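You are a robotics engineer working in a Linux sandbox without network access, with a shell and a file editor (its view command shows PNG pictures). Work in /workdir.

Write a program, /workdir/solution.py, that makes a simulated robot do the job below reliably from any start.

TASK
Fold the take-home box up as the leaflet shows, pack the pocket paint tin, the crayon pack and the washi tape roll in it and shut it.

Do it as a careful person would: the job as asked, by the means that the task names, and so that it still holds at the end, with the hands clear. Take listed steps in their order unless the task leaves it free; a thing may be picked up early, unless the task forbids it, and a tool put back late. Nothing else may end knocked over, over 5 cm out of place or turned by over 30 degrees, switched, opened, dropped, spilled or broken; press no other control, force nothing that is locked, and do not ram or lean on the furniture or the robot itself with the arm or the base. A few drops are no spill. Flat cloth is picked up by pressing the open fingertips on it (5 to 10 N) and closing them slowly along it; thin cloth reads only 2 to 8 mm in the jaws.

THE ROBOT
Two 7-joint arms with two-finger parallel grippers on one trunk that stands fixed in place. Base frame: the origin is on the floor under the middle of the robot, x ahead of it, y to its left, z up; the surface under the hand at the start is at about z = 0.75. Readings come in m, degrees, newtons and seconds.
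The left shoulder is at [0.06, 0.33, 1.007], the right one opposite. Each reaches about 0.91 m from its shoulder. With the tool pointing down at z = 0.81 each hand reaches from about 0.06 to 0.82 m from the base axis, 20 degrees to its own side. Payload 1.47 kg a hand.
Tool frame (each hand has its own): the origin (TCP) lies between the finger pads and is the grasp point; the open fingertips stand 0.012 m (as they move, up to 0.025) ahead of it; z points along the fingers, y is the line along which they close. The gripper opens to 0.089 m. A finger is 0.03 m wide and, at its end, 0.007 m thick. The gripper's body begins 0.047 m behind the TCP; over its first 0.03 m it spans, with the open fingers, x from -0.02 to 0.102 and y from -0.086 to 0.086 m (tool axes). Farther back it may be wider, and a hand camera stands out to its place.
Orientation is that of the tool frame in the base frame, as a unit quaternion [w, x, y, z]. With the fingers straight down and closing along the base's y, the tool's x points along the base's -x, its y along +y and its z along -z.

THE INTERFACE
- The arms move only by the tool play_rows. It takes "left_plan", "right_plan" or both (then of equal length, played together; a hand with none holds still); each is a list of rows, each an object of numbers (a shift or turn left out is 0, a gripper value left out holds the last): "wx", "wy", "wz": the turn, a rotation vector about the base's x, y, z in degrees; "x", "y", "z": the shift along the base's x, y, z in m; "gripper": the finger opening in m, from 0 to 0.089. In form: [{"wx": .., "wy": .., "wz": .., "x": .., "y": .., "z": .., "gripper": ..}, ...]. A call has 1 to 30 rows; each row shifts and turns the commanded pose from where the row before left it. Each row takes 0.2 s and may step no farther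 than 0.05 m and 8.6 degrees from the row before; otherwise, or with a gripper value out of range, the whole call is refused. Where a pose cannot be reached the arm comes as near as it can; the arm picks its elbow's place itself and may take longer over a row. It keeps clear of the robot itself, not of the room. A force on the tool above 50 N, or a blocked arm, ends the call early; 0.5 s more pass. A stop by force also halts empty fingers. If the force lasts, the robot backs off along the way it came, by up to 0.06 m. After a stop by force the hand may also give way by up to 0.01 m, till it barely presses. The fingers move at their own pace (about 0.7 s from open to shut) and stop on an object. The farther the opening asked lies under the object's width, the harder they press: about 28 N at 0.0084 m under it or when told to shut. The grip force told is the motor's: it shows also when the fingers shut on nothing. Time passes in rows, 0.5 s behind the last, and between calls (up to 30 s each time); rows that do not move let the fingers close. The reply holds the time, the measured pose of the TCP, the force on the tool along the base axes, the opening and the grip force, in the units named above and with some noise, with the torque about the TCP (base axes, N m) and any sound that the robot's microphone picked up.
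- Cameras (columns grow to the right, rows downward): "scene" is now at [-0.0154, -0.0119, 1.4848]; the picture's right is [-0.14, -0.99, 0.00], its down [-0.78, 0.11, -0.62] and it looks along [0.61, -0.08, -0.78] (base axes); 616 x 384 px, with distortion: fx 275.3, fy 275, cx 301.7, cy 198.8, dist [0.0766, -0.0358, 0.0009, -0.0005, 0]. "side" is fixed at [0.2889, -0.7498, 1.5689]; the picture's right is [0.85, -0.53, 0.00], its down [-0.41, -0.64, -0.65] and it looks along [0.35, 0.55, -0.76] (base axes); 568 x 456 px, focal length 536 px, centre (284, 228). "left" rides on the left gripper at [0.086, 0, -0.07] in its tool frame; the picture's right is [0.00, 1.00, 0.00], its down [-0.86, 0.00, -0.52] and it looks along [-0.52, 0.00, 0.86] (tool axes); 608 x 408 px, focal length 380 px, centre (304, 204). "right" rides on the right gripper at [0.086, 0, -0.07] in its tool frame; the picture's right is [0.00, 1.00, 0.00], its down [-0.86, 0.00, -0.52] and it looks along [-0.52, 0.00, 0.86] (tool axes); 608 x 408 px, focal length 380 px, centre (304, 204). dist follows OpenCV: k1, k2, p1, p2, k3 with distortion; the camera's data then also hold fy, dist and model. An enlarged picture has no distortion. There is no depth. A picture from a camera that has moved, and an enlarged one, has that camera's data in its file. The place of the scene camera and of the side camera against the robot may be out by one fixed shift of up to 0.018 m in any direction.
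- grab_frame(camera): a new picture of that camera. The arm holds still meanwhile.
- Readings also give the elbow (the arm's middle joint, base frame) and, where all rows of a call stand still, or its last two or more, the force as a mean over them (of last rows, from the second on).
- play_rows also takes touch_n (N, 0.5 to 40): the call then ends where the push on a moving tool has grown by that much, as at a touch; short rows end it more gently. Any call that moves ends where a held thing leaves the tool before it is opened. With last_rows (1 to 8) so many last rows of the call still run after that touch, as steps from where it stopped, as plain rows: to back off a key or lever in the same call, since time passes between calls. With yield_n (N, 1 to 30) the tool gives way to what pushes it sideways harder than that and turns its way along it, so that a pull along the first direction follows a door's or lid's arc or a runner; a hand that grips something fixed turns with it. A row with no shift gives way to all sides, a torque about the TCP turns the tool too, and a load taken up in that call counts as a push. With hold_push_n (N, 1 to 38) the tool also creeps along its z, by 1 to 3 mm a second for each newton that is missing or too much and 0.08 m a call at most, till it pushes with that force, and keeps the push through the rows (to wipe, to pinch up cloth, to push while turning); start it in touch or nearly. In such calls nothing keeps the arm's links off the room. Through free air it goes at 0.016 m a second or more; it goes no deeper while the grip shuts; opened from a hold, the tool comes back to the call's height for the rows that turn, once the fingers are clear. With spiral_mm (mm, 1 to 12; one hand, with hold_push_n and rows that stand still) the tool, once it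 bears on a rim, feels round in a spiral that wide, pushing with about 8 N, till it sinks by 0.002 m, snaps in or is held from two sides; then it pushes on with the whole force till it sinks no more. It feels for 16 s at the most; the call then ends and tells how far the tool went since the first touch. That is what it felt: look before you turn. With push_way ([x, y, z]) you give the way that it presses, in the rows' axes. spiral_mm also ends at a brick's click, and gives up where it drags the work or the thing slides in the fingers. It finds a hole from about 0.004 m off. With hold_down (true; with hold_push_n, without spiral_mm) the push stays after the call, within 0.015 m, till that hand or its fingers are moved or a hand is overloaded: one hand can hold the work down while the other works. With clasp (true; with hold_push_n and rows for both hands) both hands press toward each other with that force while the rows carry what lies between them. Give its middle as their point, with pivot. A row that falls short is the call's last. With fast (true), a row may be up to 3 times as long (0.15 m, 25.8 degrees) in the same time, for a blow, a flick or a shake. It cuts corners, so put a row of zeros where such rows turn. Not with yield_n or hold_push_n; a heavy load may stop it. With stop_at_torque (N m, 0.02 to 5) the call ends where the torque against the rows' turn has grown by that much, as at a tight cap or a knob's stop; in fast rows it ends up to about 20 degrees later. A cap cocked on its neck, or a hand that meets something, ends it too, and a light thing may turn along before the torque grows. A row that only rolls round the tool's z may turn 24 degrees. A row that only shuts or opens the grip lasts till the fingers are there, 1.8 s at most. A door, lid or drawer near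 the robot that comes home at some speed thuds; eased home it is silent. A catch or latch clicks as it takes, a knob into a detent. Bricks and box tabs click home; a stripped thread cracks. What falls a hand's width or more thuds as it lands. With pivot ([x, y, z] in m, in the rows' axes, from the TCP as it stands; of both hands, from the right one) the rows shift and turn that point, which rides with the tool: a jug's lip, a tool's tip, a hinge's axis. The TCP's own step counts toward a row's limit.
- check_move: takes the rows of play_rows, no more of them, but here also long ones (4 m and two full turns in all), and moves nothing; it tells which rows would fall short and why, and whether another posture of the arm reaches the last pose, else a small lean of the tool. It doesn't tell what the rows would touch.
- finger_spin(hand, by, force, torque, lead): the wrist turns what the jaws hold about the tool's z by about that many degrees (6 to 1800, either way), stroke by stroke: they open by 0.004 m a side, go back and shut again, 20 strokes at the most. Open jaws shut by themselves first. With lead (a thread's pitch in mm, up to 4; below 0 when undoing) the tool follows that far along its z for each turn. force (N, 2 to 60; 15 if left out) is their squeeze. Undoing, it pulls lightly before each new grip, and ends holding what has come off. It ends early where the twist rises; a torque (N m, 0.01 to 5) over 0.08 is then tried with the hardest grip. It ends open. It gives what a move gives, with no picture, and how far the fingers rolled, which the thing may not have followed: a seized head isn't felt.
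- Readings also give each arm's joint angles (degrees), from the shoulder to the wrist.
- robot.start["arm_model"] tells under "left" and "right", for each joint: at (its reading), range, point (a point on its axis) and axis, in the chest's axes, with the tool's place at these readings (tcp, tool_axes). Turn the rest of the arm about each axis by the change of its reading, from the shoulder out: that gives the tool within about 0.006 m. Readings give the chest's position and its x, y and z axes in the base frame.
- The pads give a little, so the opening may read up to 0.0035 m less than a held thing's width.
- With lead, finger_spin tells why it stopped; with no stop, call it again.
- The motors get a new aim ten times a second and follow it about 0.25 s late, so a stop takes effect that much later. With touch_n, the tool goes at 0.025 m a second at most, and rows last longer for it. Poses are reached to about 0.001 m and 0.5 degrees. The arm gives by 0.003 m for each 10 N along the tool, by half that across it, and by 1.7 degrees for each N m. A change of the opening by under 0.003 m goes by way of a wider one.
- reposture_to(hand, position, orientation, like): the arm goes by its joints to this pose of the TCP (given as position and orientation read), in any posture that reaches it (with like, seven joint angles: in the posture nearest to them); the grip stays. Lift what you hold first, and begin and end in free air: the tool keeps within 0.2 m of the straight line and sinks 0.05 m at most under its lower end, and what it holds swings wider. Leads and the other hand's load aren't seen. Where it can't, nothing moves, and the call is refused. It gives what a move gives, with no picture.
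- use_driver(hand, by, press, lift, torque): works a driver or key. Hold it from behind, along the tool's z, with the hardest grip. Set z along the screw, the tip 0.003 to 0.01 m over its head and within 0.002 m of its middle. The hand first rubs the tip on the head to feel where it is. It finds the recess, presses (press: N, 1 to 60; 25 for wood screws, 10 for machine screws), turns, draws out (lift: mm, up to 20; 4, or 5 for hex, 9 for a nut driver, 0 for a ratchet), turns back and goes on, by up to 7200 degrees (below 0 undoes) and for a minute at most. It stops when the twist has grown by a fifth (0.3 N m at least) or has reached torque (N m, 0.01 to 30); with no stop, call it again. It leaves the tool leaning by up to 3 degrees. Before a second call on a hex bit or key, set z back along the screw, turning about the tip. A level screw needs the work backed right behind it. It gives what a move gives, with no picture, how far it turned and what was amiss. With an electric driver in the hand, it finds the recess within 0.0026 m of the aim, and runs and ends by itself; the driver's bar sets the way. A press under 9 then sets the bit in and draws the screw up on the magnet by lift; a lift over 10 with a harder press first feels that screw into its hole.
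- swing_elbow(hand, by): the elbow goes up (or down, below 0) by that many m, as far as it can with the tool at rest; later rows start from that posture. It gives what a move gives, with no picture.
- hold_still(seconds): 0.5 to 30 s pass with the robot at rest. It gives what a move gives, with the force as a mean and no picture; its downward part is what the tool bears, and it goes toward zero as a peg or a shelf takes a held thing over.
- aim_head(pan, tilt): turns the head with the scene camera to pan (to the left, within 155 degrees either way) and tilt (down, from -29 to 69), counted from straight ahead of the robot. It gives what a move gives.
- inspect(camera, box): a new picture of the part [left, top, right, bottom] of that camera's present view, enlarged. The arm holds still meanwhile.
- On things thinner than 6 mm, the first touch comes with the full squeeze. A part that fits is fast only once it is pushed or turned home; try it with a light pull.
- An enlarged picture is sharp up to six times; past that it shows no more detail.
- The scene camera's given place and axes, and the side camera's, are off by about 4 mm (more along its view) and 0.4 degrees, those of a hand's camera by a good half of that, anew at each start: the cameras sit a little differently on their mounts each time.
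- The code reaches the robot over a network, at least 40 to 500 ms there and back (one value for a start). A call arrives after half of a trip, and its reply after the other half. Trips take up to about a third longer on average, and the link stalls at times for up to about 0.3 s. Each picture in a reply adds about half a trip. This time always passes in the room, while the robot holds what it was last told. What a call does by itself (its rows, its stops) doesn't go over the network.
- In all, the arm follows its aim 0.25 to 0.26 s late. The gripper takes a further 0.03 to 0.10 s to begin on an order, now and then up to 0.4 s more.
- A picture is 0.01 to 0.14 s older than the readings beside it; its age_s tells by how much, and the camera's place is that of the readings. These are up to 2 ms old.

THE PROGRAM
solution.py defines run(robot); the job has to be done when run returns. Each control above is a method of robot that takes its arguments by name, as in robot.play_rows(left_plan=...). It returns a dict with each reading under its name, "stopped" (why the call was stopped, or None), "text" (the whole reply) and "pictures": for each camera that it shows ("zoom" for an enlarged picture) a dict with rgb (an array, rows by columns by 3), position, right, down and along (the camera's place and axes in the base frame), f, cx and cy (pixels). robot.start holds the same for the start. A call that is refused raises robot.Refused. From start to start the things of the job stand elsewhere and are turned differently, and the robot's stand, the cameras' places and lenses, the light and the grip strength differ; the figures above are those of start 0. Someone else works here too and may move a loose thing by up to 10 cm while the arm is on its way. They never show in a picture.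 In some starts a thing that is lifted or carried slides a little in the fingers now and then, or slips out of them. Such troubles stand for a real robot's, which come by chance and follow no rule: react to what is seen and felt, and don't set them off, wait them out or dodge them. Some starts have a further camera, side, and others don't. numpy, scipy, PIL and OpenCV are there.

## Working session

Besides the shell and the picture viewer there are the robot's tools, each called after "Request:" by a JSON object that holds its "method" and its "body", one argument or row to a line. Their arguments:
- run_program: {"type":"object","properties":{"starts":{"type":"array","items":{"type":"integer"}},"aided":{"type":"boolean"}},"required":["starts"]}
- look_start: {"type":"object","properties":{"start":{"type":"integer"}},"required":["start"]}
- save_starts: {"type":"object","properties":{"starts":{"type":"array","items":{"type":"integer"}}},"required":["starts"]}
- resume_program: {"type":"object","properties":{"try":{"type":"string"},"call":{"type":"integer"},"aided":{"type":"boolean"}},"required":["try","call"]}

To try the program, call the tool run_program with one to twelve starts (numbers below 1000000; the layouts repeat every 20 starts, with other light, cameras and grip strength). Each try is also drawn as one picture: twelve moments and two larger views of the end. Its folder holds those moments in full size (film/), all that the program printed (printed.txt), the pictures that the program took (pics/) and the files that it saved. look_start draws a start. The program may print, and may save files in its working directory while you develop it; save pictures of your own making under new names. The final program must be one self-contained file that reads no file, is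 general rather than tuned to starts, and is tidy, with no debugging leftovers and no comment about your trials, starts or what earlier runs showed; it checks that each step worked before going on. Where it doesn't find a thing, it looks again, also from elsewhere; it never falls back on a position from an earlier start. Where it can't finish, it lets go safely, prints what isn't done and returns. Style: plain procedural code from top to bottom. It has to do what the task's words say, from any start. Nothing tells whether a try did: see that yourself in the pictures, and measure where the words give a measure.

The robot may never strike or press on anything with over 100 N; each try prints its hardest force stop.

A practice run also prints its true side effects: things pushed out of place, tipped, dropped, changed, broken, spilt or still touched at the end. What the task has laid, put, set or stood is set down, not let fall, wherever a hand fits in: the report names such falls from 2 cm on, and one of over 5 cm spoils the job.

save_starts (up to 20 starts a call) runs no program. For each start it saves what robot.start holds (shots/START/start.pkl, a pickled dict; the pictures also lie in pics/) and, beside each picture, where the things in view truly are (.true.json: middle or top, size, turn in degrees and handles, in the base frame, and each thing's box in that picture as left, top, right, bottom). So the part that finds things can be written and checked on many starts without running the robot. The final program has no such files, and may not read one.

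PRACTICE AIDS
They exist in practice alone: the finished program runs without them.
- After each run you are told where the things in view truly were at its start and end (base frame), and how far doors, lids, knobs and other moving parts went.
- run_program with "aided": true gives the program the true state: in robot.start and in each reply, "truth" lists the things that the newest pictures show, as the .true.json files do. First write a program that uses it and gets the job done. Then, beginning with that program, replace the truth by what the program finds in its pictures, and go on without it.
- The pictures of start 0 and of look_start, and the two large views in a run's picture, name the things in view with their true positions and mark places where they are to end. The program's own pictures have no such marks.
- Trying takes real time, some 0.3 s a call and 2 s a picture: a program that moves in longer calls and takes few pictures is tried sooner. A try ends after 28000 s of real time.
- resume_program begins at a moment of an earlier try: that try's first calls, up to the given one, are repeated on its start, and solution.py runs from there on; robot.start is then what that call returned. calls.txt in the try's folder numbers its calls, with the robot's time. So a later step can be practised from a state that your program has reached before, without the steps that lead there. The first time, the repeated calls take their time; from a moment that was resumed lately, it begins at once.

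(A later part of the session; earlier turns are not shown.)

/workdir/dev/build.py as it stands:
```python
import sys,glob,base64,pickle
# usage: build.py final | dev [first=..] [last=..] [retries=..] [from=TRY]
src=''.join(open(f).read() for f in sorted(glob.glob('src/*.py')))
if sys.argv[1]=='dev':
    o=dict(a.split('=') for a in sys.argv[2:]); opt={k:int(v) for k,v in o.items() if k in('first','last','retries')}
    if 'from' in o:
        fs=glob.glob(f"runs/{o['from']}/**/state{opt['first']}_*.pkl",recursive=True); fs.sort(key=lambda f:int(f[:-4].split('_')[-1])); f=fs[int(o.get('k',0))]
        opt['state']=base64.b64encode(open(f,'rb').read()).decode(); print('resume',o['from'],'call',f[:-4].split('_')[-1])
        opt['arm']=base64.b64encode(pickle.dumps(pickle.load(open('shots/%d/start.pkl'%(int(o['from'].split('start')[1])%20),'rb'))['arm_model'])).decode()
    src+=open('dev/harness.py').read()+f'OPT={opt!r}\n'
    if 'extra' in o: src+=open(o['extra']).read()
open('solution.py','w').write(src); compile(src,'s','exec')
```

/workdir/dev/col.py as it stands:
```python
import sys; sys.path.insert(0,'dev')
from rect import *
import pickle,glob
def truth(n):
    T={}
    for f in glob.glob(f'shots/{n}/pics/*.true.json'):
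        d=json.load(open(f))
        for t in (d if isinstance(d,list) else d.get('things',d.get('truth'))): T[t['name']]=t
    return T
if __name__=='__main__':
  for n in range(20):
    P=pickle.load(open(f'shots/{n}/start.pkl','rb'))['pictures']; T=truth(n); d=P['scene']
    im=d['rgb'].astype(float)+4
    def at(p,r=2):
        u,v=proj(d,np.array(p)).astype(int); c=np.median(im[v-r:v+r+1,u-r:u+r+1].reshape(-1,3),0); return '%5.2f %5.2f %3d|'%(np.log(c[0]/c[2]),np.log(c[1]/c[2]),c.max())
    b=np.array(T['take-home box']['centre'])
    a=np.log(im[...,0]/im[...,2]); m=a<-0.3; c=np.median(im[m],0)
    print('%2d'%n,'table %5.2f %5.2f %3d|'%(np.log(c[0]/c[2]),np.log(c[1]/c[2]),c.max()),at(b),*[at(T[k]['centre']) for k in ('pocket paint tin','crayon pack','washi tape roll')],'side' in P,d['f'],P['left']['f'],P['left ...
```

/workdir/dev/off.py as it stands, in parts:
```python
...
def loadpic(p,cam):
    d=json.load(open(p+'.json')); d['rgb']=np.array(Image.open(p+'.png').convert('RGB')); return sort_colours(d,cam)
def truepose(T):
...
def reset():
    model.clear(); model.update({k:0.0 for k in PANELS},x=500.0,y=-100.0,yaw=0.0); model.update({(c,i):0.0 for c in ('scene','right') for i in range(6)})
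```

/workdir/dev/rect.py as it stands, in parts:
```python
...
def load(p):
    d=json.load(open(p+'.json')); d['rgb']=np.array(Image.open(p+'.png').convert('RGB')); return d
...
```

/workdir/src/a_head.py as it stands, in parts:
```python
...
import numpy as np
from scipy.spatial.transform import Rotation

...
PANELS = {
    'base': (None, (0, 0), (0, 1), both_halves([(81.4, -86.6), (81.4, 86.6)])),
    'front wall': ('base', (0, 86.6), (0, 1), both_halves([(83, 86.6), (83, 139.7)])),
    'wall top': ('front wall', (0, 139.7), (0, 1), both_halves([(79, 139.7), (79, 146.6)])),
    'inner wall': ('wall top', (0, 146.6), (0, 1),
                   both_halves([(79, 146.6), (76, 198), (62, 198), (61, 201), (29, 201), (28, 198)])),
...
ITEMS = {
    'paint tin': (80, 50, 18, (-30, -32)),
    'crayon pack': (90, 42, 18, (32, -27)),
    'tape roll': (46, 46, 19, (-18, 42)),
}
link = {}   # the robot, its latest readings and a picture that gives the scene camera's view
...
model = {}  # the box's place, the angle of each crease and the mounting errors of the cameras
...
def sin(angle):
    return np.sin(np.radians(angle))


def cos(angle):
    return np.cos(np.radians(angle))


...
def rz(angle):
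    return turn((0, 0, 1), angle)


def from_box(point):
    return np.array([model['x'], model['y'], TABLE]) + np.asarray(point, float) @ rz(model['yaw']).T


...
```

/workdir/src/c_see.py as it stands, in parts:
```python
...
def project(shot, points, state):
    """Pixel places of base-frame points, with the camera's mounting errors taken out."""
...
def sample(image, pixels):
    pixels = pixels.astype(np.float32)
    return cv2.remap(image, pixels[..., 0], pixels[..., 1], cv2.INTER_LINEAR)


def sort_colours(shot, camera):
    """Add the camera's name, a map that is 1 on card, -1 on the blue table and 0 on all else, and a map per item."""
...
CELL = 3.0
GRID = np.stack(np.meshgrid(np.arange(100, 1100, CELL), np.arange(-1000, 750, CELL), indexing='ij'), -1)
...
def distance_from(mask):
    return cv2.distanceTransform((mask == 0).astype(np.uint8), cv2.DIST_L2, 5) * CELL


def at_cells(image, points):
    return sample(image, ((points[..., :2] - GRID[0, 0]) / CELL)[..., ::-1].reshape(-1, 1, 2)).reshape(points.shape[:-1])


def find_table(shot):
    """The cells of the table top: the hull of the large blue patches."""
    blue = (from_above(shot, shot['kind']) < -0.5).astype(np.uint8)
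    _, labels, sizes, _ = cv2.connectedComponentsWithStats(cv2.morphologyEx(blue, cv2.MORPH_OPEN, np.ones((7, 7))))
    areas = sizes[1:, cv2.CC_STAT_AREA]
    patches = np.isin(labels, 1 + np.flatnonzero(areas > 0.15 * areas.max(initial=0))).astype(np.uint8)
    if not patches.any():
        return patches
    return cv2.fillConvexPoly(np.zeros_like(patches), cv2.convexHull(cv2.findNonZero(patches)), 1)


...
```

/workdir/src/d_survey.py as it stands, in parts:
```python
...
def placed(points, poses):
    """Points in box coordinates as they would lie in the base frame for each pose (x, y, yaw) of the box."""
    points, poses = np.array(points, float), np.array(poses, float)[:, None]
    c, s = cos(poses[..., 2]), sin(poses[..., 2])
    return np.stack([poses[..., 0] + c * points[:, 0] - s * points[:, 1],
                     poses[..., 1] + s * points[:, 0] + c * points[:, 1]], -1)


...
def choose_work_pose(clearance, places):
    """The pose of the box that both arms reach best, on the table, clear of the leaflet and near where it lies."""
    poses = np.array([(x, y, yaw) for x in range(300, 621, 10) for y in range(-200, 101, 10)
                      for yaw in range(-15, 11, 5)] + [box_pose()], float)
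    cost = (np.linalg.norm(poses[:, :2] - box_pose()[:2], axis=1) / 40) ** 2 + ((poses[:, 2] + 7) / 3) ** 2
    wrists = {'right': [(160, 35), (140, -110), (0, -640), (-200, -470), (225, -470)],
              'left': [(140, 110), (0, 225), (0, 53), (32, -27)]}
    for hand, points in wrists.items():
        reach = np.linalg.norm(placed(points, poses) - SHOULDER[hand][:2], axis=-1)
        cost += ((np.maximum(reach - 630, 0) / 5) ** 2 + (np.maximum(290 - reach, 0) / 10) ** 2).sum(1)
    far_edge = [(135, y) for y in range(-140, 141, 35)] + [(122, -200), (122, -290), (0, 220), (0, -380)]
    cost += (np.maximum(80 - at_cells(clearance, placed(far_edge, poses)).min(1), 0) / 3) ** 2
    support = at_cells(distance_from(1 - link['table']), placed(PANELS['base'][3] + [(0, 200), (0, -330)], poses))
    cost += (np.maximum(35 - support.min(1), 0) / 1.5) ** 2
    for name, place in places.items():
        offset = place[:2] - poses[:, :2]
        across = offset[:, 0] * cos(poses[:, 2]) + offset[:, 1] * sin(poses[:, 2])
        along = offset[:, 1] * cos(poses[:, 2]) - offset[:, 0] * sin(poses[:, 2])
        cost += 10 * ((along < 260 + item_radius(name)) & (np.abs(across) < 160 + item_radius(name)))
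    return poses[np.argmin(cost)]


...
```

```bash
cd /workdir; python - <<'E'
import re
p='src/c_see.py'; s=open(p).read()
old=s[s.index('def at_cells'):s.index('def find_table')]
new='''def at_cells(image, points):
    return map_coordinates(image, np.moveaxis(points[..., :2] - GRID[0, 0], -1, 0) / CELL, order=1)


'''
s=s.replace(old,new); open(p,'w').write(s)
p='src/a_head.py'; s=open(p).read()
s=s.replace('from scipy.spatial','from scipy.ndimage import map_coordinates\nfrom scipy.spatial'); open(p,'w').write(s)
E
python dev/o4.py
```

```text
0 [ 626. -220.    1.] [520. -50.  -5.] ['cray', 'pain', 'tape'] 0.1
1 [ 473. -179.  -39.] [ 440. -120.   -5.] ['cray', 'pain', 'tape'] 0.1
2 [ 533. -229.   16.] [520. -50.  -5.] ['cray', 'pain', 'tape'] 0.1
3 [ 555. -304.    1.] [ 440. -120.   -5.] ['cray', 'pain', 'tape'] 0.1
4 [ 510. -161.   19.] [480. -70.  -5.] ['cray', 'pain', 'tape'] 0.1
5 [ 506. -105.    8.] [ 440. -120.   -5.] ['pain', 'cray', 'tape'] 0.1
6 [329.  -9.  -3.] [ 330. -130.   -5.] [] 0.1
7 [ 469. -135.  -16.] [ 440. -120.   -5.] ['tape'] 0.1
8 [ 521. -175.   -5.] [480. -70.  -5.] ['cray', 'tape'] 0.1
9 [ 473. -188.   -8.] [480. -70.  -5.] ['cray', 'tape'] 0.1
10 [ 516. -171.  -25.] [470. -10.   0.] ['pain'] 0.1
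11 [ 430. -298.   11.] [ 390. -160.   -5.] ['cray', 'tape'] 0.1
12 [453. -82.  14.] [ 430. -130.   -5.] [] 0.1
13 [ 565. -163.   10.] [480. -70.  -5.] ['cray', 'pain'] 0.1
14 [ 447. -215.  -16.] [ 390. -160.   -5.] ['tape', 'pain'] 0.1
15 [ 534. -188.    4.] [480. -70.  -5.] ['pain', 'tape'] 0.1
16 [397. -87. -22.] [ 400. -150.   -5.] [] 0.0
17 [426. -91.   4.] [ 390. -150.   -5.] [] 0.0
18 [437.  -2.   1.] [ 360. -120.    0.] ['tape', 'cray'] 0.1
19 [ 582. -269.  -15.] [ 370. -180.   -5.] ['cray', 'tape'] 0.1
```

View /workdir/pics/m.png

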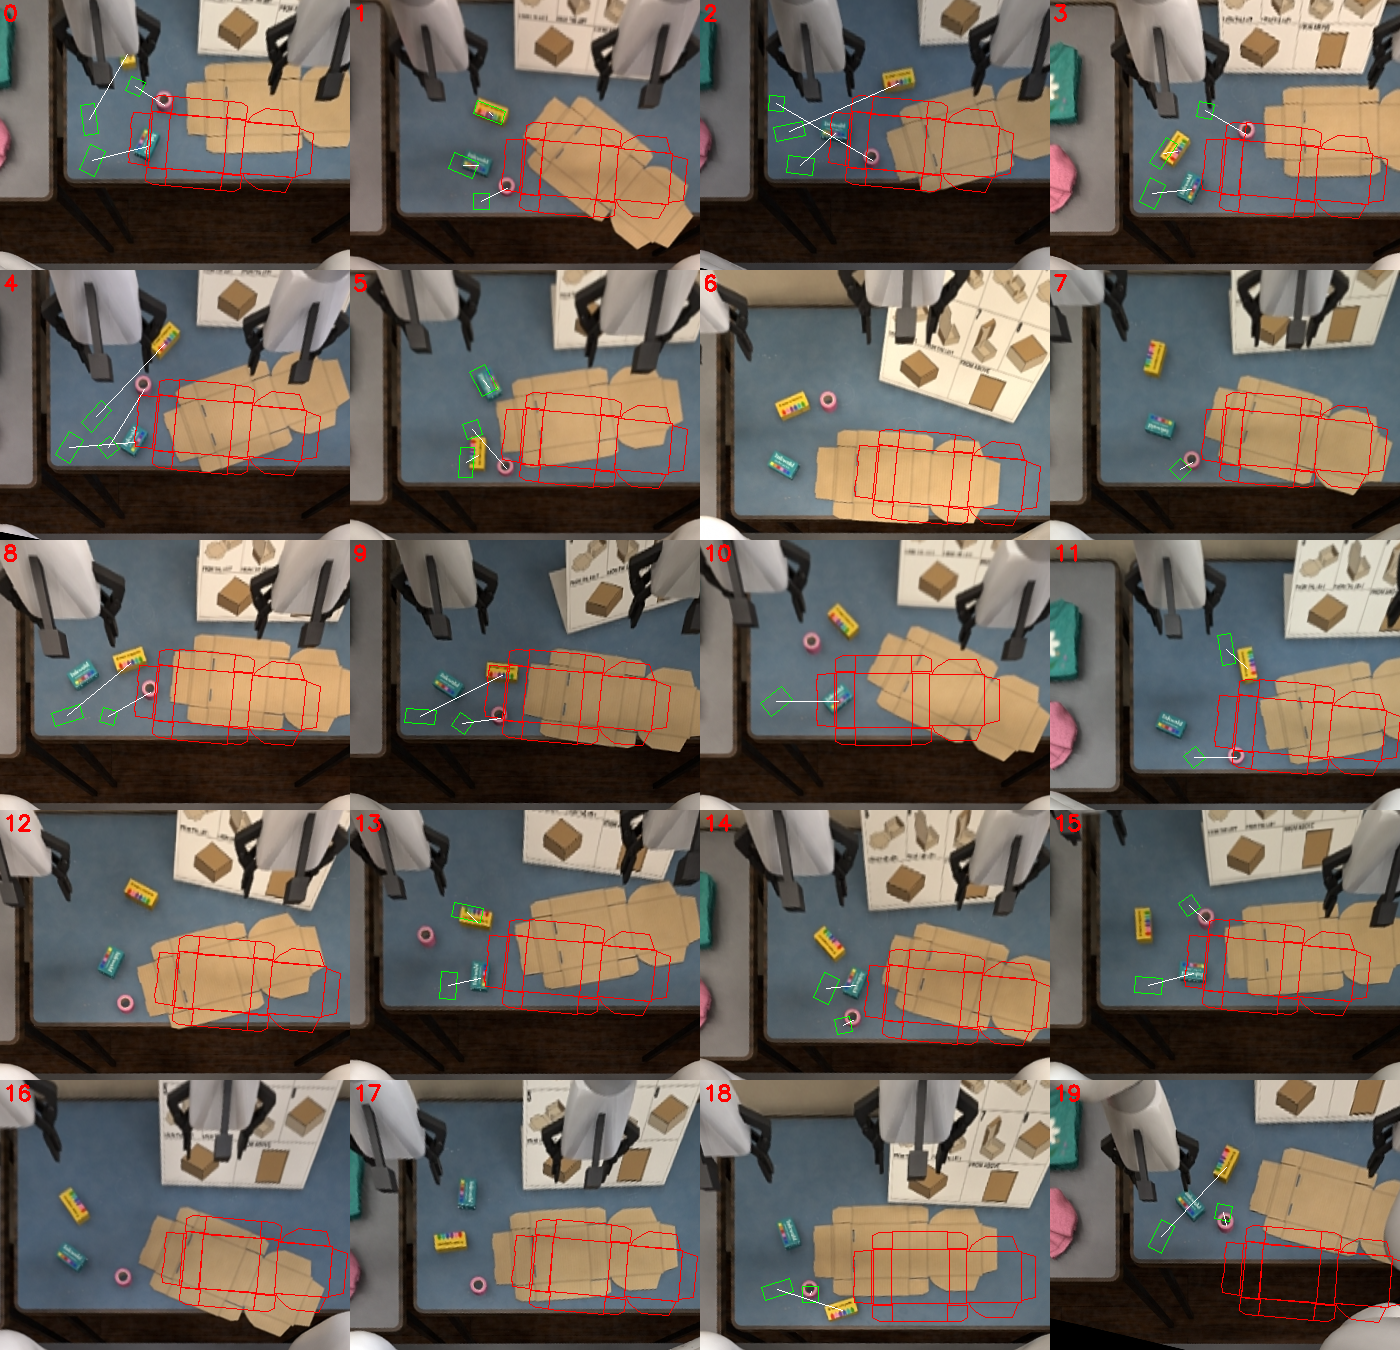

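```bash
cd /workdir; python - <<'E'
p='src/d_survey.py'; s=open(p).read()
s=s.replace("""    support = at_cells(distance_from(1 - link['table']), placed(PANELS['base'][3] + [(0, 200), (0, -330)], poses))
""","""    inside = distance_from(1 - link['table']) - distance_from(link['table'])
    support = at_cells(inside, placed(PANELS['base'][3] + [(0, 200), (0, -330)], poses))
""")
open(p,'w').write(s)
E
python dev/o4.py | tail -2; python dev/build.py dev retries=0
```

```text
there is no room to put the paint tin aside
19 [ 582. -269.  -15.] [500.  10.   0.] [] 0.1
```

Request:
{"method": "run_program", "body": {
  "starts": [17,7,3],
  "aided": true
}}

```text
start 17: the program ran to its end; ended at 101 s after 54 calls; force stops 0; side effects: none; picture: runs/053_start17/film.png
truly, at the start (base frame, m): take-home box middle [0.426, -0.091, 0.751], turned -176.0 degrees; pocket paint tin middle [0.6, 0.184, 0.759], turned 176.0 degrees; take-home box inside top [0.426, -0.093, 0.753], turned -176.0 degrees; crayon pack middle [0.458, 0.234, 0.759], turned 96.0 degrees; washi tape roll middle [0.328, 0.152, 0.759], turned -96.0 degrees; take-home box left side middle [0.534, -0.083, 0.751], turned to -0.0 degrees (shut 90.0, open 0.0); take-home box back wall middle [0.434, -0.204, 0.751], turned to -0.0 degrees (shut 90.0, open 0.0); take-home box front wall middle [0.418, 0.022, 0.751], turned to -0.0 degrees (shut 90.0, open 0.0); take-home box right side middle [0.318, -0.098, 0.751], turned to -0.0 degrees (shut 90.0, open 0.0); take-home box left back ear middle [0.542, -0.196, 0.751], turned to 0.0 degrees (shut 90.0, open 0.0); take-home box left front ear middle [0.526, 0.029, 0.751], turned to -0.0 degrees (shut 90.0, open 0.0); take-home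 box wall top middle [0.416, 0.052, 0.751], turned to -0.0 degrees (shut 90.0, open 0.0); take-home box right back ear middle [0.326, -0.211, 0.751], turned to 0.0 degrees (shut 90.0, open 0.0); take-home box inner wall middle [0.414, 0.081, 0.751], turned to -0.0 degrees (shut 90.0, open 0.0); take-home box right front ear middle [0.311, 0.014, 0.751], turned to -0.0 degrees (shut 90.0, open 0.0); box leaflet middle [0.721, -0.187, 0.883], turned -88.0 degrees
truly, at the end (base frame, m): take-home box middle [0.423, -0.089, 0.751], turned -176.0 degrees; pocket paint tin middle [0.6, 0.184, 0.759], turned 176.0 degrees; take-home box inside top [0.423, -0.091, 0.753], turned -176.0 degrees; crayon pack middle [0.458, 0.234, 0.759], turned 96.0 degrees; washi tape roll middle [0.328, 0.152, 0.759], turned -96.0 degrees; take-home box lid flap middle [0.447, -0.413, 0.751], turned to 0.0 degrees (shut 90.0, open 0.0); take-home box right lid wing middle [0.343, -0.32, 0.752], turned to 0.0 degrees (shut 90.0, open 0.0); take-home box lid middle [0.44, -0.31, 0.752], turned to -0.0 degrees (shut 90.0, open 0.0); take-home box left lid wing middle [0.537, -0.306, 0.752], turned to 0.0 degrees (shut 90.0, open 0.0); take-home box right back ear middle [0.324, -0.209, 0.752], turned to 0.0 degrees (shut 90.0, open 0.0); folded painting t-shirt middle [0.639, 0.575, 0.781], turned -89.0 degrees; take-home box back wall middle [0.431, -0.202, 0.752], turned to 0.0 degrees (shut 90.0, open 0.0); folded painting t-shirt middle [0.642, 0.58, 0.76], turned -91.0 degrees
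truly, parts that move: take-home box left side turns from 90 (shut) to 0 (open) degrees: -0 at the start, -0 to 0.3 on the way, 0.3 at the end; take-home box back wall turns from 90 (shut) to 0 (open) degrees: -0 at the start, -0 to -0 on the way, 0 at the end; take-home box front wall turns from 90 (shut) to 0 (open) degrees: -0 at the start, -0 to -0 on the way, 0 at the end; take-home box right side turns from 90 (shut) to 0 (open) degrees: -0 at the start, -0 to 0.7 on the way, 0.3 at the end; take-home box left back ear turns from 90 (shut) to 0 (open) degrees: 0 at the start, 0 to 0 on the way, 0 at the end; take-home box left front ear turns from 90 (shut) to 0 (open) degrees: -0 at the start, -0 to -0 on the way, 0 at the end; take-home box wall top turns from 90 (shut) to 0 (open) degrees: -0 at the start, -0 to -0 on the way, 0 at the end; take-home box right back ear turns from 90 (shut) to 0 (open) degrees: 0 at the start, 0 to 0 on the way, 0 at the end
#0 find the blank @0 t=0
#1 make room @25 t=47
  work [ 390. -150.   -5.]
#2 fold the near side @29 t=47
  L30 (425,-91,3.7) e(-0.7,-0.1,-0.1)
  L36 (427,-93,3.6) e(-0.5,-0.4,-0.2)
  L44 (427,-93,3.6) e(-0.6,-0.5,-0.1)
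Could not fold the near side: the near side did not come up.
#2 fold the near side @54 t=101
dev stop

start 7: the program ran to its end; ended at 161 s after 124 calls; force stops 0; side effects: none; picture: runs/053_start7/film.png
truly, at the start (base frame, m): take-home box middle [0.469, -0.135, 0.751], turned 164.0 degrees; pocket paint tin middle [0.474, 0.206, 0.759], turned 72.0 degrees; take-home box inside top [0.469, -0.136, 0.753], turned 164.0 degrees; crayon pack middle [0.673, 0.22, 0.759], turned 165.0 degrees; washi tape roll middle [0.373, 0.112, 0.759], turned 45.0 degrees; take-home box front wall middle [0.501, -0.026, 0.751], turned to -0.0 degrees (shut 90.0, open 0.0); take-home box right side middle [0.365, -0.105, 0.751], turned to -0.0 degrees (shut 90.0, open 0.0); take-home box wall top middle [0.509, 0.003, 0.751], turned to -0.0 degrees (shut 90.0, open 0.0); take-home box right front ear middle [0.397, 0.003, 0.751], turned to -0.0 degrees (shut 90.0, open 0.0); take-home box left side middle [0.573, -0.165, 0.751], turned to -0.0 degrees (shut 90.0, open 0.0); take-home box inner wall middle [0.517, 0.031, 0.751], turned to -0.0 degrees (shut 90.0, open 0.0); take-home box back wall middle [0.438, -0.244, 0.751], turned to -0.0 degrees (shut 90.0, open 0.0); take-home box left front ear middle [0.604, -0.057, 0.751], turned to -0.0 degrees (shut 90.0, open 0.0); take-home box right back ear middle [0.334, -0.213, 0.751], turned to 0.0 degrees (shut 90.0, open 0.0); take-home box left back ear middle [0.542, -0.273, 0.751], turned to 0.0 degrees (shut 90.0, open 0.0); take-home box lid middle [0.408, -0.347, 0.751], turned to 0.0 degrees (shut 90.0, open 0.0)
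truly, at the end (base frame, m): take-home box middle [0.469, -0.135, 0.751], turned 164.0 degrees; pocket paint tin middle [0.474, 0.206, 0.759], turned 72.0 degrees; take-home box inside top [0.469, -0.136, 0.753], turned 164.0 degrees; crayon pack middle [0.673, 0.22, 0.759], turned 165.0 degrees; washi tape roll middle [0.351, 0.149, 0.759], turned 42.0 degrees; take-home box lid flap middle [0.379, -0.446, 0.751], turned to 0.0 degrees (shut 90.0, open 0.0); take-home box lid middle [0.408, -0.347, 0.751], turned to 0.0 degrees (shut 90.0, open 0.0); take-home box right lid wing middle [0.313, -0.323, 0.751], turned to 0.0 degrees (shut 90.0, open 0.0); take-home box left lid wing middle [0.5, -0.378, 0.751], turned to 0.0 degrees (shut 90.0, open 0.0); take-home box back wall middle [0.438, -0.244, 0.751], turned to -0.0 degrees (shut 90.0, open 0.0); take-home box right back ear middle [0.334, -0.213, 0.751], turned to 0.0 degrees (shut 90.0, open 0.0); take-home box left back ear middle [0.542, -0.273, 0.751], turned to 0.0 degrees (shut 90.0, open 0.0)
truly, parts that move: take-home box front wall turns from 90 (shut) to 0 (open) degrees: -0 at the start, -0 to -0 on the way, -0 at the end; take-home box right side turns from 90 (shut) to 0 (open) degrees: -0 at the start, -0 to -0 on the way, -0 at the end; take-home box wall top turns from 90 (shut) to 0 (open) degrees: -0 at the start, -0 to -0 on the way, -0 at the end; take-home box right front ear turns from 90 (shut) to 0 (open) degrees: -0 at the start, -0 to -0 on the way, -0 at the end; take-home box left side turns from 90 (shut) to 0 (open) degrees: -0 at the start, -0 to -0 on the way, -0 at the end; take-home box inner wall turns from 90 (shut) to 0 (open) degrees: -0 at the start, -0 to -0 on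 the way, -0 at the end; take-home box back wall turns from 90 (shut) to 0 (open) degrees: -0 at the start, -0 to -0 on the way, -0 at the end; take-home box left front ear turns from 90 (shut) to 0 (open) degrees: -0 at the start, -0 to -0 on the way, -0 at the end
#0 find the blank @0 t=0
#1 make room @25 t=40
Trying again: the tape roll is not where it was to go.
Trying again: the tape roll is not where it was to go.
Trying again: the tape roll is not where it was to go.
Trying again: the tape roll is not where it was to go.
Could not make room: the tape roll could not be moved.
#1 make room @124 t=161
dev stop

start 3: the program ran to its end; ended at 215 s after 157 calls; force stops 0; side effects: none; picture: runs/053_start3/film.png
truly, at the start (base frame, m): take-home box middle [0.555, -0.304, 0.751], turned -179.0 degrees; pocket paint tin middle [0.383, 0.116, 0.759], turned -26.0 degrees; take-home box inside top [0.555, -0.305, 0.753], turned -179.0 degrees; crayon pack middle [0.497, 0.159, 0.759], turned -34.0 degrees; washi tape roll middle [0.548, -0.05, 0.759], turned -12.0 degrees; take-home box right side middle [0.447, -0.305, 0.751], turned to -0.0 degrees (shut 90.0, open 0.0); take-home box right back ear middle [0.449, -0.418, 0.751], turned to 0.0 degrees (shut 90.0, open 0.0); take-home box right front ear middle [0.445, -0.193, 0.751], turned to -0.0 degrees (shut 90.0, open 0.0); take-home box back wall middle [0.557, -0.417, 0.751], turned to -0.0 degrees (shut 90.0, open 0.0); take-home box front wall middle [0.553, -0.19, 0.751], turned to -0.0 degrees (shut 90.0, open 0.0); take-home box wall top middle [0.553, -0.161, 0.751], turned to -0.0 degrees (shut 90.0, open 0.0); take-home box right lid wing middle [0.461, -0.53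, 0.751], turned to 0.0 degrees (shut 90.0, open 0.0); take-home box left side middle [0.663, -0.302, 0.751], turned to -0.0 degrees (shut 90.0, open 0.0); take-home box inner wall middle [0.552, -0.131, 0.751], turned to -0.0 degrees (shut 90.0, open 0.0); take-home box lid middle [0.558, -0.525, 0.751], turned to 0.0 degrees (shut 90.0, open 0.0); take-home box left back ear middle [0.665, -0.415, 0.751], turned to 0.0 degrees (shut 90.0, open 0.0)
truly, at the end (base frame, m): take-home box middle [0.555, -0.304, 0.751], turned -179.0 degrees; pocket paint tin middle [0.383, 0.116, 0.759], turned -26.0 degrees; take-home box inside top [0.555, -0.305, 0.753], turned -179.0 degrees; crayon pack middle [0.498, 0.199, 0.759], turned -41.0 degrees; washi tape roll middle [0.548, -0.05, 0.759], turned -12.0 degrees; take-home box right lid wing middle [0.461, -0.53, 0.751], turned to 0.0 degrees (shut 90.0, open 0.0); take-home box right back ear middle [0.449, -0.418, 0.751], turned to 0.0 degrees (shut 90.0, open 0.0); take-home box right side middle [0.447, -0.305, 0.751], turned to -0.0 degrees (shut 90.0, open 0.0); take-home box lid middle [0.558, -0.525, 0.751], turned to 0.0 degrees (shut 90.0, open 0.0); take-home box back wall middle [0.557, -0.417, 0.751], turned to -0.0 degrees (shut 90.0, open 0.0); take-home box lid flap middle [0.56, -0.628, 0.751], turned to 0.0 degrees (shut 90.0, open 0.0); take-home box left lid wing middle [0.656, -0.527, 0.751], turned to 0.0 degrees (shut 90.0, open 0.0); take-home box right front ear middle [0.445, -0.193, 0.751], turned to -0.0 degrees (shut 90.0, open 0.0); folded painting t-shirt middle [0.689, 0.526, 0.781], turned -89.0 degrees; take-home box left back ear middle [0.665, -0.415, 0.751], turned to 0.0 degrees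 (shut 90.0, open 0.0)
truly, parts that move: take-home box right side turns from 90 (shut) to 0 (open) degrees: -0 at the start, -0 to -0 on the way, -0 at the end; take-home box right back ear turns from 90 (shut) to 0 (open) degrees: 0 at the start, 0 to 0 on the way, 0 at the end; take-home box right front ear turns from 90 (shut) to 0 (open) degrees: -0 at the start, -0 to -0 on the way, -0 at the end; take-home box back wall turns from 90 (shut) to 0 (open) degrees: -0 at the start, -0 to -0 on the way, -0 at the end; take-home box front wall turns from 90 (shut) to 0 (open) degrees: -0 at the start, -0 to -0 on the way, -0 at the end; take-home box wall top turns from 90 (shut) to 0 (open) degrees: -0 at the start, -0 to -0 on the way, -0 at the end; take-home box right lid wing turns from 90 (shut) to 0 (open) degrees: 0 at the start, 0 to 0 on the way, 0 at the end; take-home box left side turns from 90 (shut) to 0 (open) degrees: -0 at the start, -0 to -0 on the way, -0 at the end
#0 find the blank @0 t=0
#1 make room @25 t=42
Trying again: the crayon pack is not where it was to go.
Trying again: the crayon pack does not lie still under the hand.
Trying again: the crayon pack does not lie still under the hand.
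Trying again: the crayon pack does not lie still under the hand.
Could not make room: the crayon pack could not be moved.
#1 make room @157 t=214
dev stop
```

```bash
cd /workdir; ls runs/053_start7/pics | grep png | tr '\n' ' '; echo; ls runs/053_start3/pics | grep png | tr '\n' ' '; echo; sed -n 28,56p runs/053_start17/calls.txt | cut -c1-220; cat dev/mont.py; grep -n "def prise" -A40 dev/s1.py dev/lib1.py | head -120
```

```text
000_left.png 000_right.png 000_scene.png 000_side.png 012_scene.png 016_right.png 019_right.png 023_right.png 029_zoom.png 030_scene.png 031_zoom.png 032_zoom.png 033_zoom.png 034_scene.png 037_left.png 048_left.png 054_zoom.png 058_left.png 065_zoom.png 069_left.png 080_left.png 086_zoom.png 090_left.png 097_zoom.png 100_left.png 111_left.png 117_zoom.png 120_left.png 127_zoom.png 131_left.png 141_left.png 147_zoom.png 
000_left.png 000_right.png 000_scene.png 000_side.png 012_scene.png 016_right.png 019_right.png 023_right.png 029_zoom.png 030_scene.png 031_zoom.png 032_zoom.png 033_zoom.png 034_scene.png 038_left.png 049_left.png 055_zoom.png 059_left.png 066_zoom.png 070_left.png 077_zoom.png 081_left.png 088_zoom.png 092_left.png 099_zoom.png 100_zoom.png 104_left.png 111_zoom.png 114_left.png 121_zoom.png 125_left.png 132_zoom.png 135_left.png 142_zoom.png 143_zoom.png 146_left.png 153_zoom.png 157_left.png 163_zoom.png 167_left.png 173_zoom.png 177_left.png 183_zoom.png 184_zoom.png 
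28 49.3 s inspect
29 49.8 s grab_frame
30 50.3 s inspect
31 56.8 s play_rows
32 58.3 s play_rows
33 60.1 s play_rows
34 61.9 s play_rows
35 63.7 s play_rows
36 64.0 s inspect
37 70.4 s play_rows
38 71.6 s play_rows
39 73.7 s play_rows
40 75.0 s play_rows
41 77.3 s play_rows
42 78.7 s play_rows
43 79.8 s play_rows
44 80.2 s inspect
45 81.8 s play_rows
46 83.0 s play_rows
47 88.6 s play_rows
48 89.6 s play_rows
49 91.0 s reposture_to
50 92.3 s play_rows
51 93.6 s play_rows
52 99.0 s play_rows
53 100.0 s play_rows
54 101.3 s reposture_to
import sys
from PIL import Image, ImageDraw
out=sys.argv[1]; cols=int(sys.argv[2]); sc=float(sys.argv[3]); fs=sys.argv[4:]
ims=[Image.open(f).convert('RGB') for f in fs]
ims=[i.resize((int(i.width*sc),int(i.height*sc)),Image.LANCZOS) for i in ims]
w=max(i.width for i in ims); h=max(i.height for i in ims)
W=Image.new('RGB',(w*cols,h*((len(ims)+cols-1)//cols)))
for k,i in enumerate(ims):
    ImageDraw.Draw(i).text((3,3),fs[k].split('/')[-1],fill=(255,255,0)); W.paste(i,((k%cols)*w,(k//cols)*h))
W.save(out)
```

```bash
cd /workdir; ls -l --time-style=full-iso runs/053_start3/pics | awk '{print $7,$9}' | grep png | sed -n '1p;5p;10p;20p;30p;42p'; ls -l --time-style=full-iso runs/053_start17/ runs/053_start7 runs/053_start3| awk '{print $7,$9}'; nproc; python dev/mont.py pics/m.png 3 0.75 runs/053_start7/pics/{037,048,058}_left.png runs/053_start3/pics/{038,049,059,070,081,092}_left.png
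```

```text
00:00:00.000000000 000_left.png
00:00:00.000000000 012_scene.png
00:00:00.000000000 030_scene.png
00:00:00.000000000 070_left.png
00:00:00.000000000 121_zoom.png
00:00:00.000000000 177_left.png
 
 
00:00:00.000000000 calls.txt
00:52:48.865040555 film
00:00:00.000000000 film.png
00:52:11.553654275 pics
00:52:37.528291377 printed.txt
00:50:23.154792731 solution.py
00:50:24.077429733 state0_0.pkl
00:51:09.858910187 state1_25.pkl
00:51:14.752105147 state2_29.pkl
00:52:37.528291377 state2_54.pkl
 
 
 
00:00:00.000000000 calls.txt
00:55:01.609034594 film
00:00:00.000000000 film.png
00:54:39.614130406 pics
00:54:39.661245529 printed.txt
00:50:23.810648331 solution.py
00:50:24.706327597 state0_0.pkl
00:54:39.661245529 state1_157.pkl
00:51:05.536746607 state1_25.pkl
 
 
 
00:00:00.000000000 calls.txt
00:54:08.697036970 film
00:00:00.000000000 film.png
00:53:48.613920390 pics
00:53:48.675842251 printed.txt
00:50:22.799082405 solution.py
00:50:23.826218012 state0_0.pkl
00:53:48.675842251 state1_124.pkl
00:51:05.102491800 state1_25.pkl
2
```

View /workdir/pics/m.png

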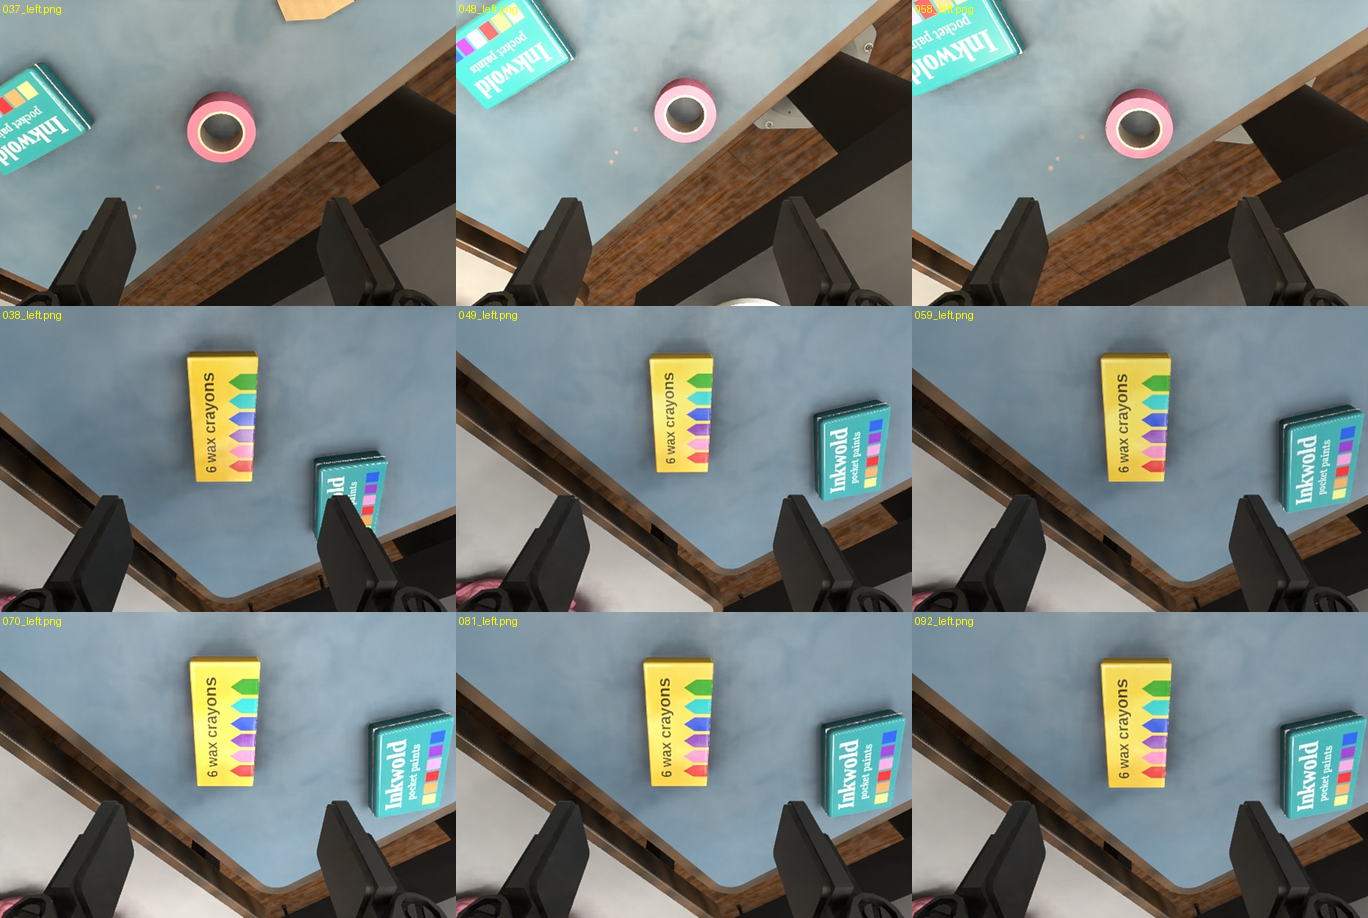

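```bash
cd /workdir; cat > dev/o5.py <<'E'
exec(open('dev/off.py').read())
fs=sys.argv[1:]; ims=[]
for f in fs:
    sh=loadpic(f[:-4],'left'); im=sh['rgb'].copy()//2
    for k,c in zip(ITEMS,((0,255,255),(255,255,0),(255,0,255))): im[sh[k]>0.5]=c
    im[sh['kind']<-0.5]=(0,0,120)
    rgb=cv2.GaussianBlur(sh['rgb'].astype(np.float32),(0,0),0.8)+4; w=np.log(rgb[...,0]/rgb[...,2]); g=np.log(rgb[...,1]/rgb[...,2]); b=(rgb.max(2)>35)&(w<-0.15)&(g<0)
    print(f,b.mean().round(2),np.median(w[b]).round(2),np.median(g[b]).round(2),np.median(rgb[b],0), [sh['rgb'][y,x] for x,y in ((272,152),(275,175),(270,90))])
    ims.append(cv2.resize(im,(456,306)))
while len(ims)%3: ims.append(ims[0]*0)
Image.fromarray(np.vstack([np.hstack(ims[i:i+3]) for i in range(0,len(ims),3)])).save('pics/m.png')
E
python dev/o5.py runs/053_start7/pics/{037,048,058}_left.png runs/053_start3/pics/{038,049,059}_left.png
```

```text
runs/053_start7/pics/037_left.png 0.11 -0.18 -0.03 [125.51 146.55 150.67] [array([255, 156, 170], dtype=uint8), array([69, 65, 59], dtype=uint8), array([142, 153, 151], dtype=uint8)]
runs/053_start7/pics/048_left.png 0.07 -0.17 -0.03 [171.   197.13 203.88] [array([255, 215, 227], dtype=uint8), array([255, 210, 222], dtype=uint8), array([171, 184, 181], dtype=uint8)]
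runs/053_start7/pics/058_left.png 0.08 -0.17 -0.03 [160.45 184.45 190.12] [array([254, 193, 205], dtype=uint8), array([212, 197, 171], dtype=uint8), array([168, 180, 178], dtype=uint8)]
runs/053_start3/pics/038_left.png 0.63 -0.23 -0.08 [122.83 142.75 154.36] [array([250, 216,  82], dtype=uint8), array([249, 214,  87], dtype=uint8), array([248, 214,  68], dtype=uint8)]
runs/053_start3/pics/049_left.png 0.51 -0.21 -0.08 [133.22 153.19 165.19] [array([251, 241, 139], dtype=uint8), array([252, 231, 112], dtype=uint8), array([246, 222,  87], dtype=uint8)]
runs/053_start3/pics/059_left.png 0.54 -0.22 -0.08 [122.82 142.56 154.05] [array([236, 226, 122], dtype=uint8), array([237, 221, 108], dtype=uint8), array([233, 207,  82], dtype=uint8)]
```

View /workdir/pics/m.png

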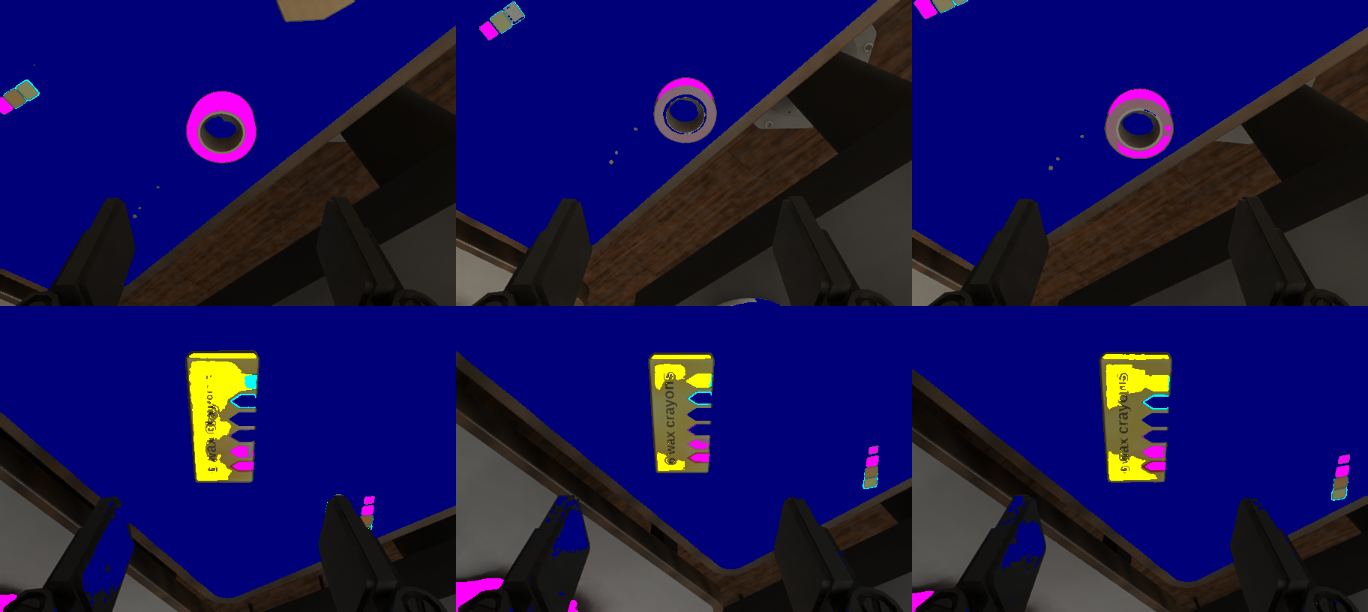

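```bash
cd /workdir; cat dev/col.py | head -20; cat > dev/o6.py <<'E'
exec(open('dev/off.py').read())
import matplotlib; matplotlib.use('Agg'); import matplotlib.pyplot as plt
N={'paint tin':'pocket paint tin','crayon pack':'crayon pack','tape roll':'washi tape roll'}
fig,ax=plt.subplots(1,2,figsize=(14,7)); reset()
for n in range(20):
    P=pickle.load(open(f'shots/{n}/start.pkl','rb'))['pictures']; T=truth(n)
    for cam in('scene','left','right'):
        sh=sort_colours(P[cam],cam); rgb=sh['rgb'].astype(np.float32); a=ax[int(cam!='scene')]
        def put(p,c):
            px=project(sh,p,model); ok=(px>0).all(1)&(px<rgb.shape[1::-1]).all(1)
            if ok.sum()<5: return
            v=np.median(sample(rgb,px[ok][:,None])[:,0],0); a.plot((v[0]-v[1])/v.max(),(v[1]-v[2])/v.max(),'o',color=c,ms=3+3*(v.max()>250))
        for k,c in zip(ITEMS,'cym'):
            if N[k] not in T: continue
            t=T[N[k]]; L,W=ITEMS[k][:2]; r=np.random.rand(200,2)-.5
            q=r*[L,W]*.8 if L>W else 18*np.c_[np.cos(r[:,0]*6.3),np.sin(r[:,0]*6.3)]
            put(np.c_[q,np.full(200,9)]@rz(t['yaw']).T+np.array(t['centre'])*1000,c)
        model.update(zip(('x','y','yaw'),truepose(T))); r=np.random.rand(200,2)-.5
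        put(from_box(np.c_[r*200,np.zeros(200)]),'brown'); put(from_box(np.c_[r*[200,200]+[50,330],np.zeros(200)]),'b')
for a in ax: a.grid(); a.set_xlabel('R-G'); a.set_ylabel('G-B')
plt.tight_layout(); plt.savefig('pics/m.png',dpi=80)
E
python dev/o6.py
```

```text
import sys; sys.path.insert(0,'dev')
from rect import *
import pickle,glob
def truth(n):
    T={}
    for f in glob.glob(f'shots/{n}/pics/*.true.json'):
        d=json.load(open(f))
        for t in (d if isinstance(d,list) else d.get('things',d.get('truth'))): T[t['name']]=t
    return T
if __name__=='__main__':
  for n in range(20):
    P=pickle.load(open(f'shots/{n}/start.pkl','rb'))['pictures']; T=truth(n); d=P['scene']
    im=d['rgb'].astype(float)+4
    def at(p,r=2):
        u,v=proj(d,np.array(p)).astype(int); c=np.median(im[v-r:v+r+1,u-r:u+r+1].reshape(-1,3),0); return '%5.2f %5.2f %3d|'%(np.log(c[0]/c[2]),np.log(c[1]/c[2]),c.max())
    b=np.array(T['take-home box']['centre'])
    a=np.log(im[...,0]/im[...,2]); m=a<-0.3; c=np.median(im[m],0)
    print('%2d'%n,'table %5.2f %5.2f %3d|'%(np.log(c[0]/c[2]),np.log(c[1]/c[2]),c.max()),at(b),*[at(T[k]['centre']) for k in ('pocket paint tin','crayon pack','washi tape roll')],'side' in P,d['f'],P['left']['f'],P['left']['rgb'].shape)Traceback (most recent call last):
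  File "/workdir/dev/o6.py", line 2, in <module>
    import matplotlib; matplotlib.use('Agg'); import matplotlib.pyplot as plt
    ^^^^^^^^^^^^^^^^^
ModuleNotFoundError: No module named 'matplotlib'
```

View /workdir/pics/m.png

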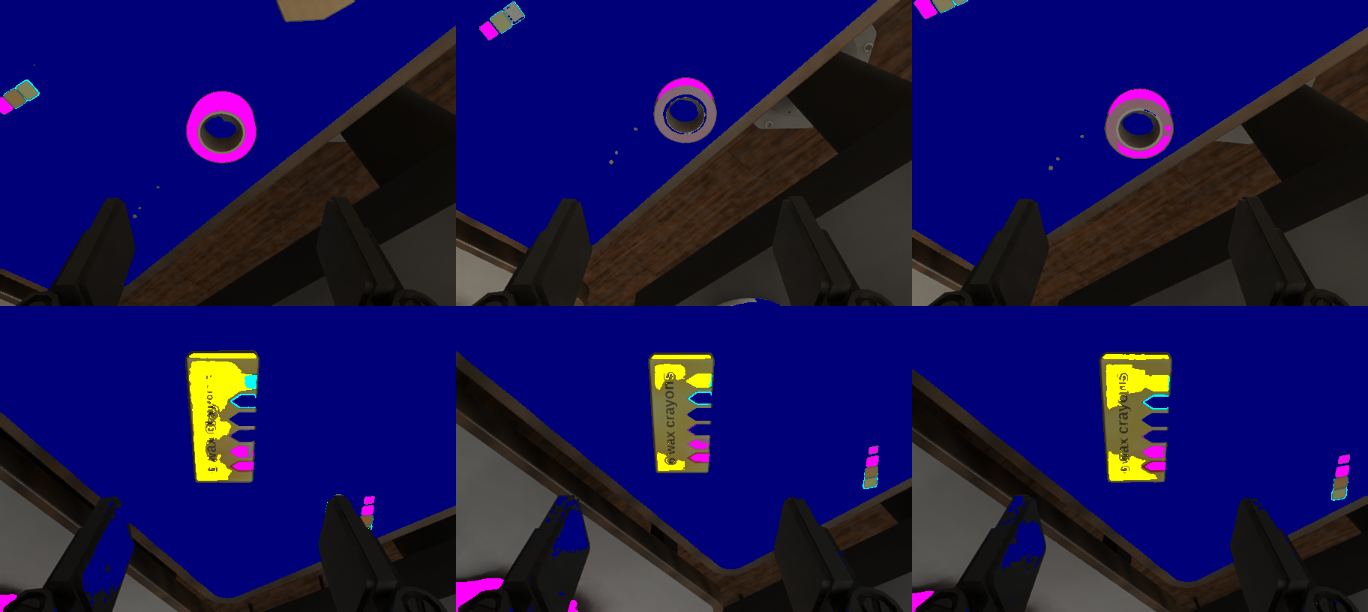

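```bash
cd /workdir; python - <<'E'
s=open('dev/o6.py').read()
s=s.replace("import matplotlib; matplotlib.use('Agg'); import matplotlib.pyplot as plt\n","")
s=s.replace("fig,ax=plt.subplots(1,2,figsize=(14,7)); reset()","ax=[np.full((500,600,3),255,np.uint8) for _ in range(2)]; reset(); C=dict(c=(0,180,180),y=(200,200,0),m=(255,0,255),brown=(150,70,0),b=(0,0,255))\ndef P_(x,y): return (int(350+x*400),int(350-y*400))\nfor a in ax:\n    for k in range(-8,9): cv2.line(a,P_(k/10,-1),P_(k/10,1),(220,)*3 if k else (0,0,0)); cv2.line(a,P_(-1,k/10),P_(1,k/10),(220,)*3 if k else (0,0,0))")
s=s.replace("a.plot((v[0]-v[1])/v.max(),(v[1]-v[2])/v.max(),'o',color=c,ms=3+3*(v.max()>250))","cv2.circle(a,P_((v[0]-v[1])/v.max(),(v[1]-v[2])/v.max()),int(2+2*(v.max()>250)),C[c],-1)")
s=s[:s.index("for a in ax: a.grid")]+"Image.fromarray(np.hstack(ax)).save('pics/m.png')\n"
open('dev/o6.py','w').write(s)
E
python dev/o6.py
```

```text
(no output)
```

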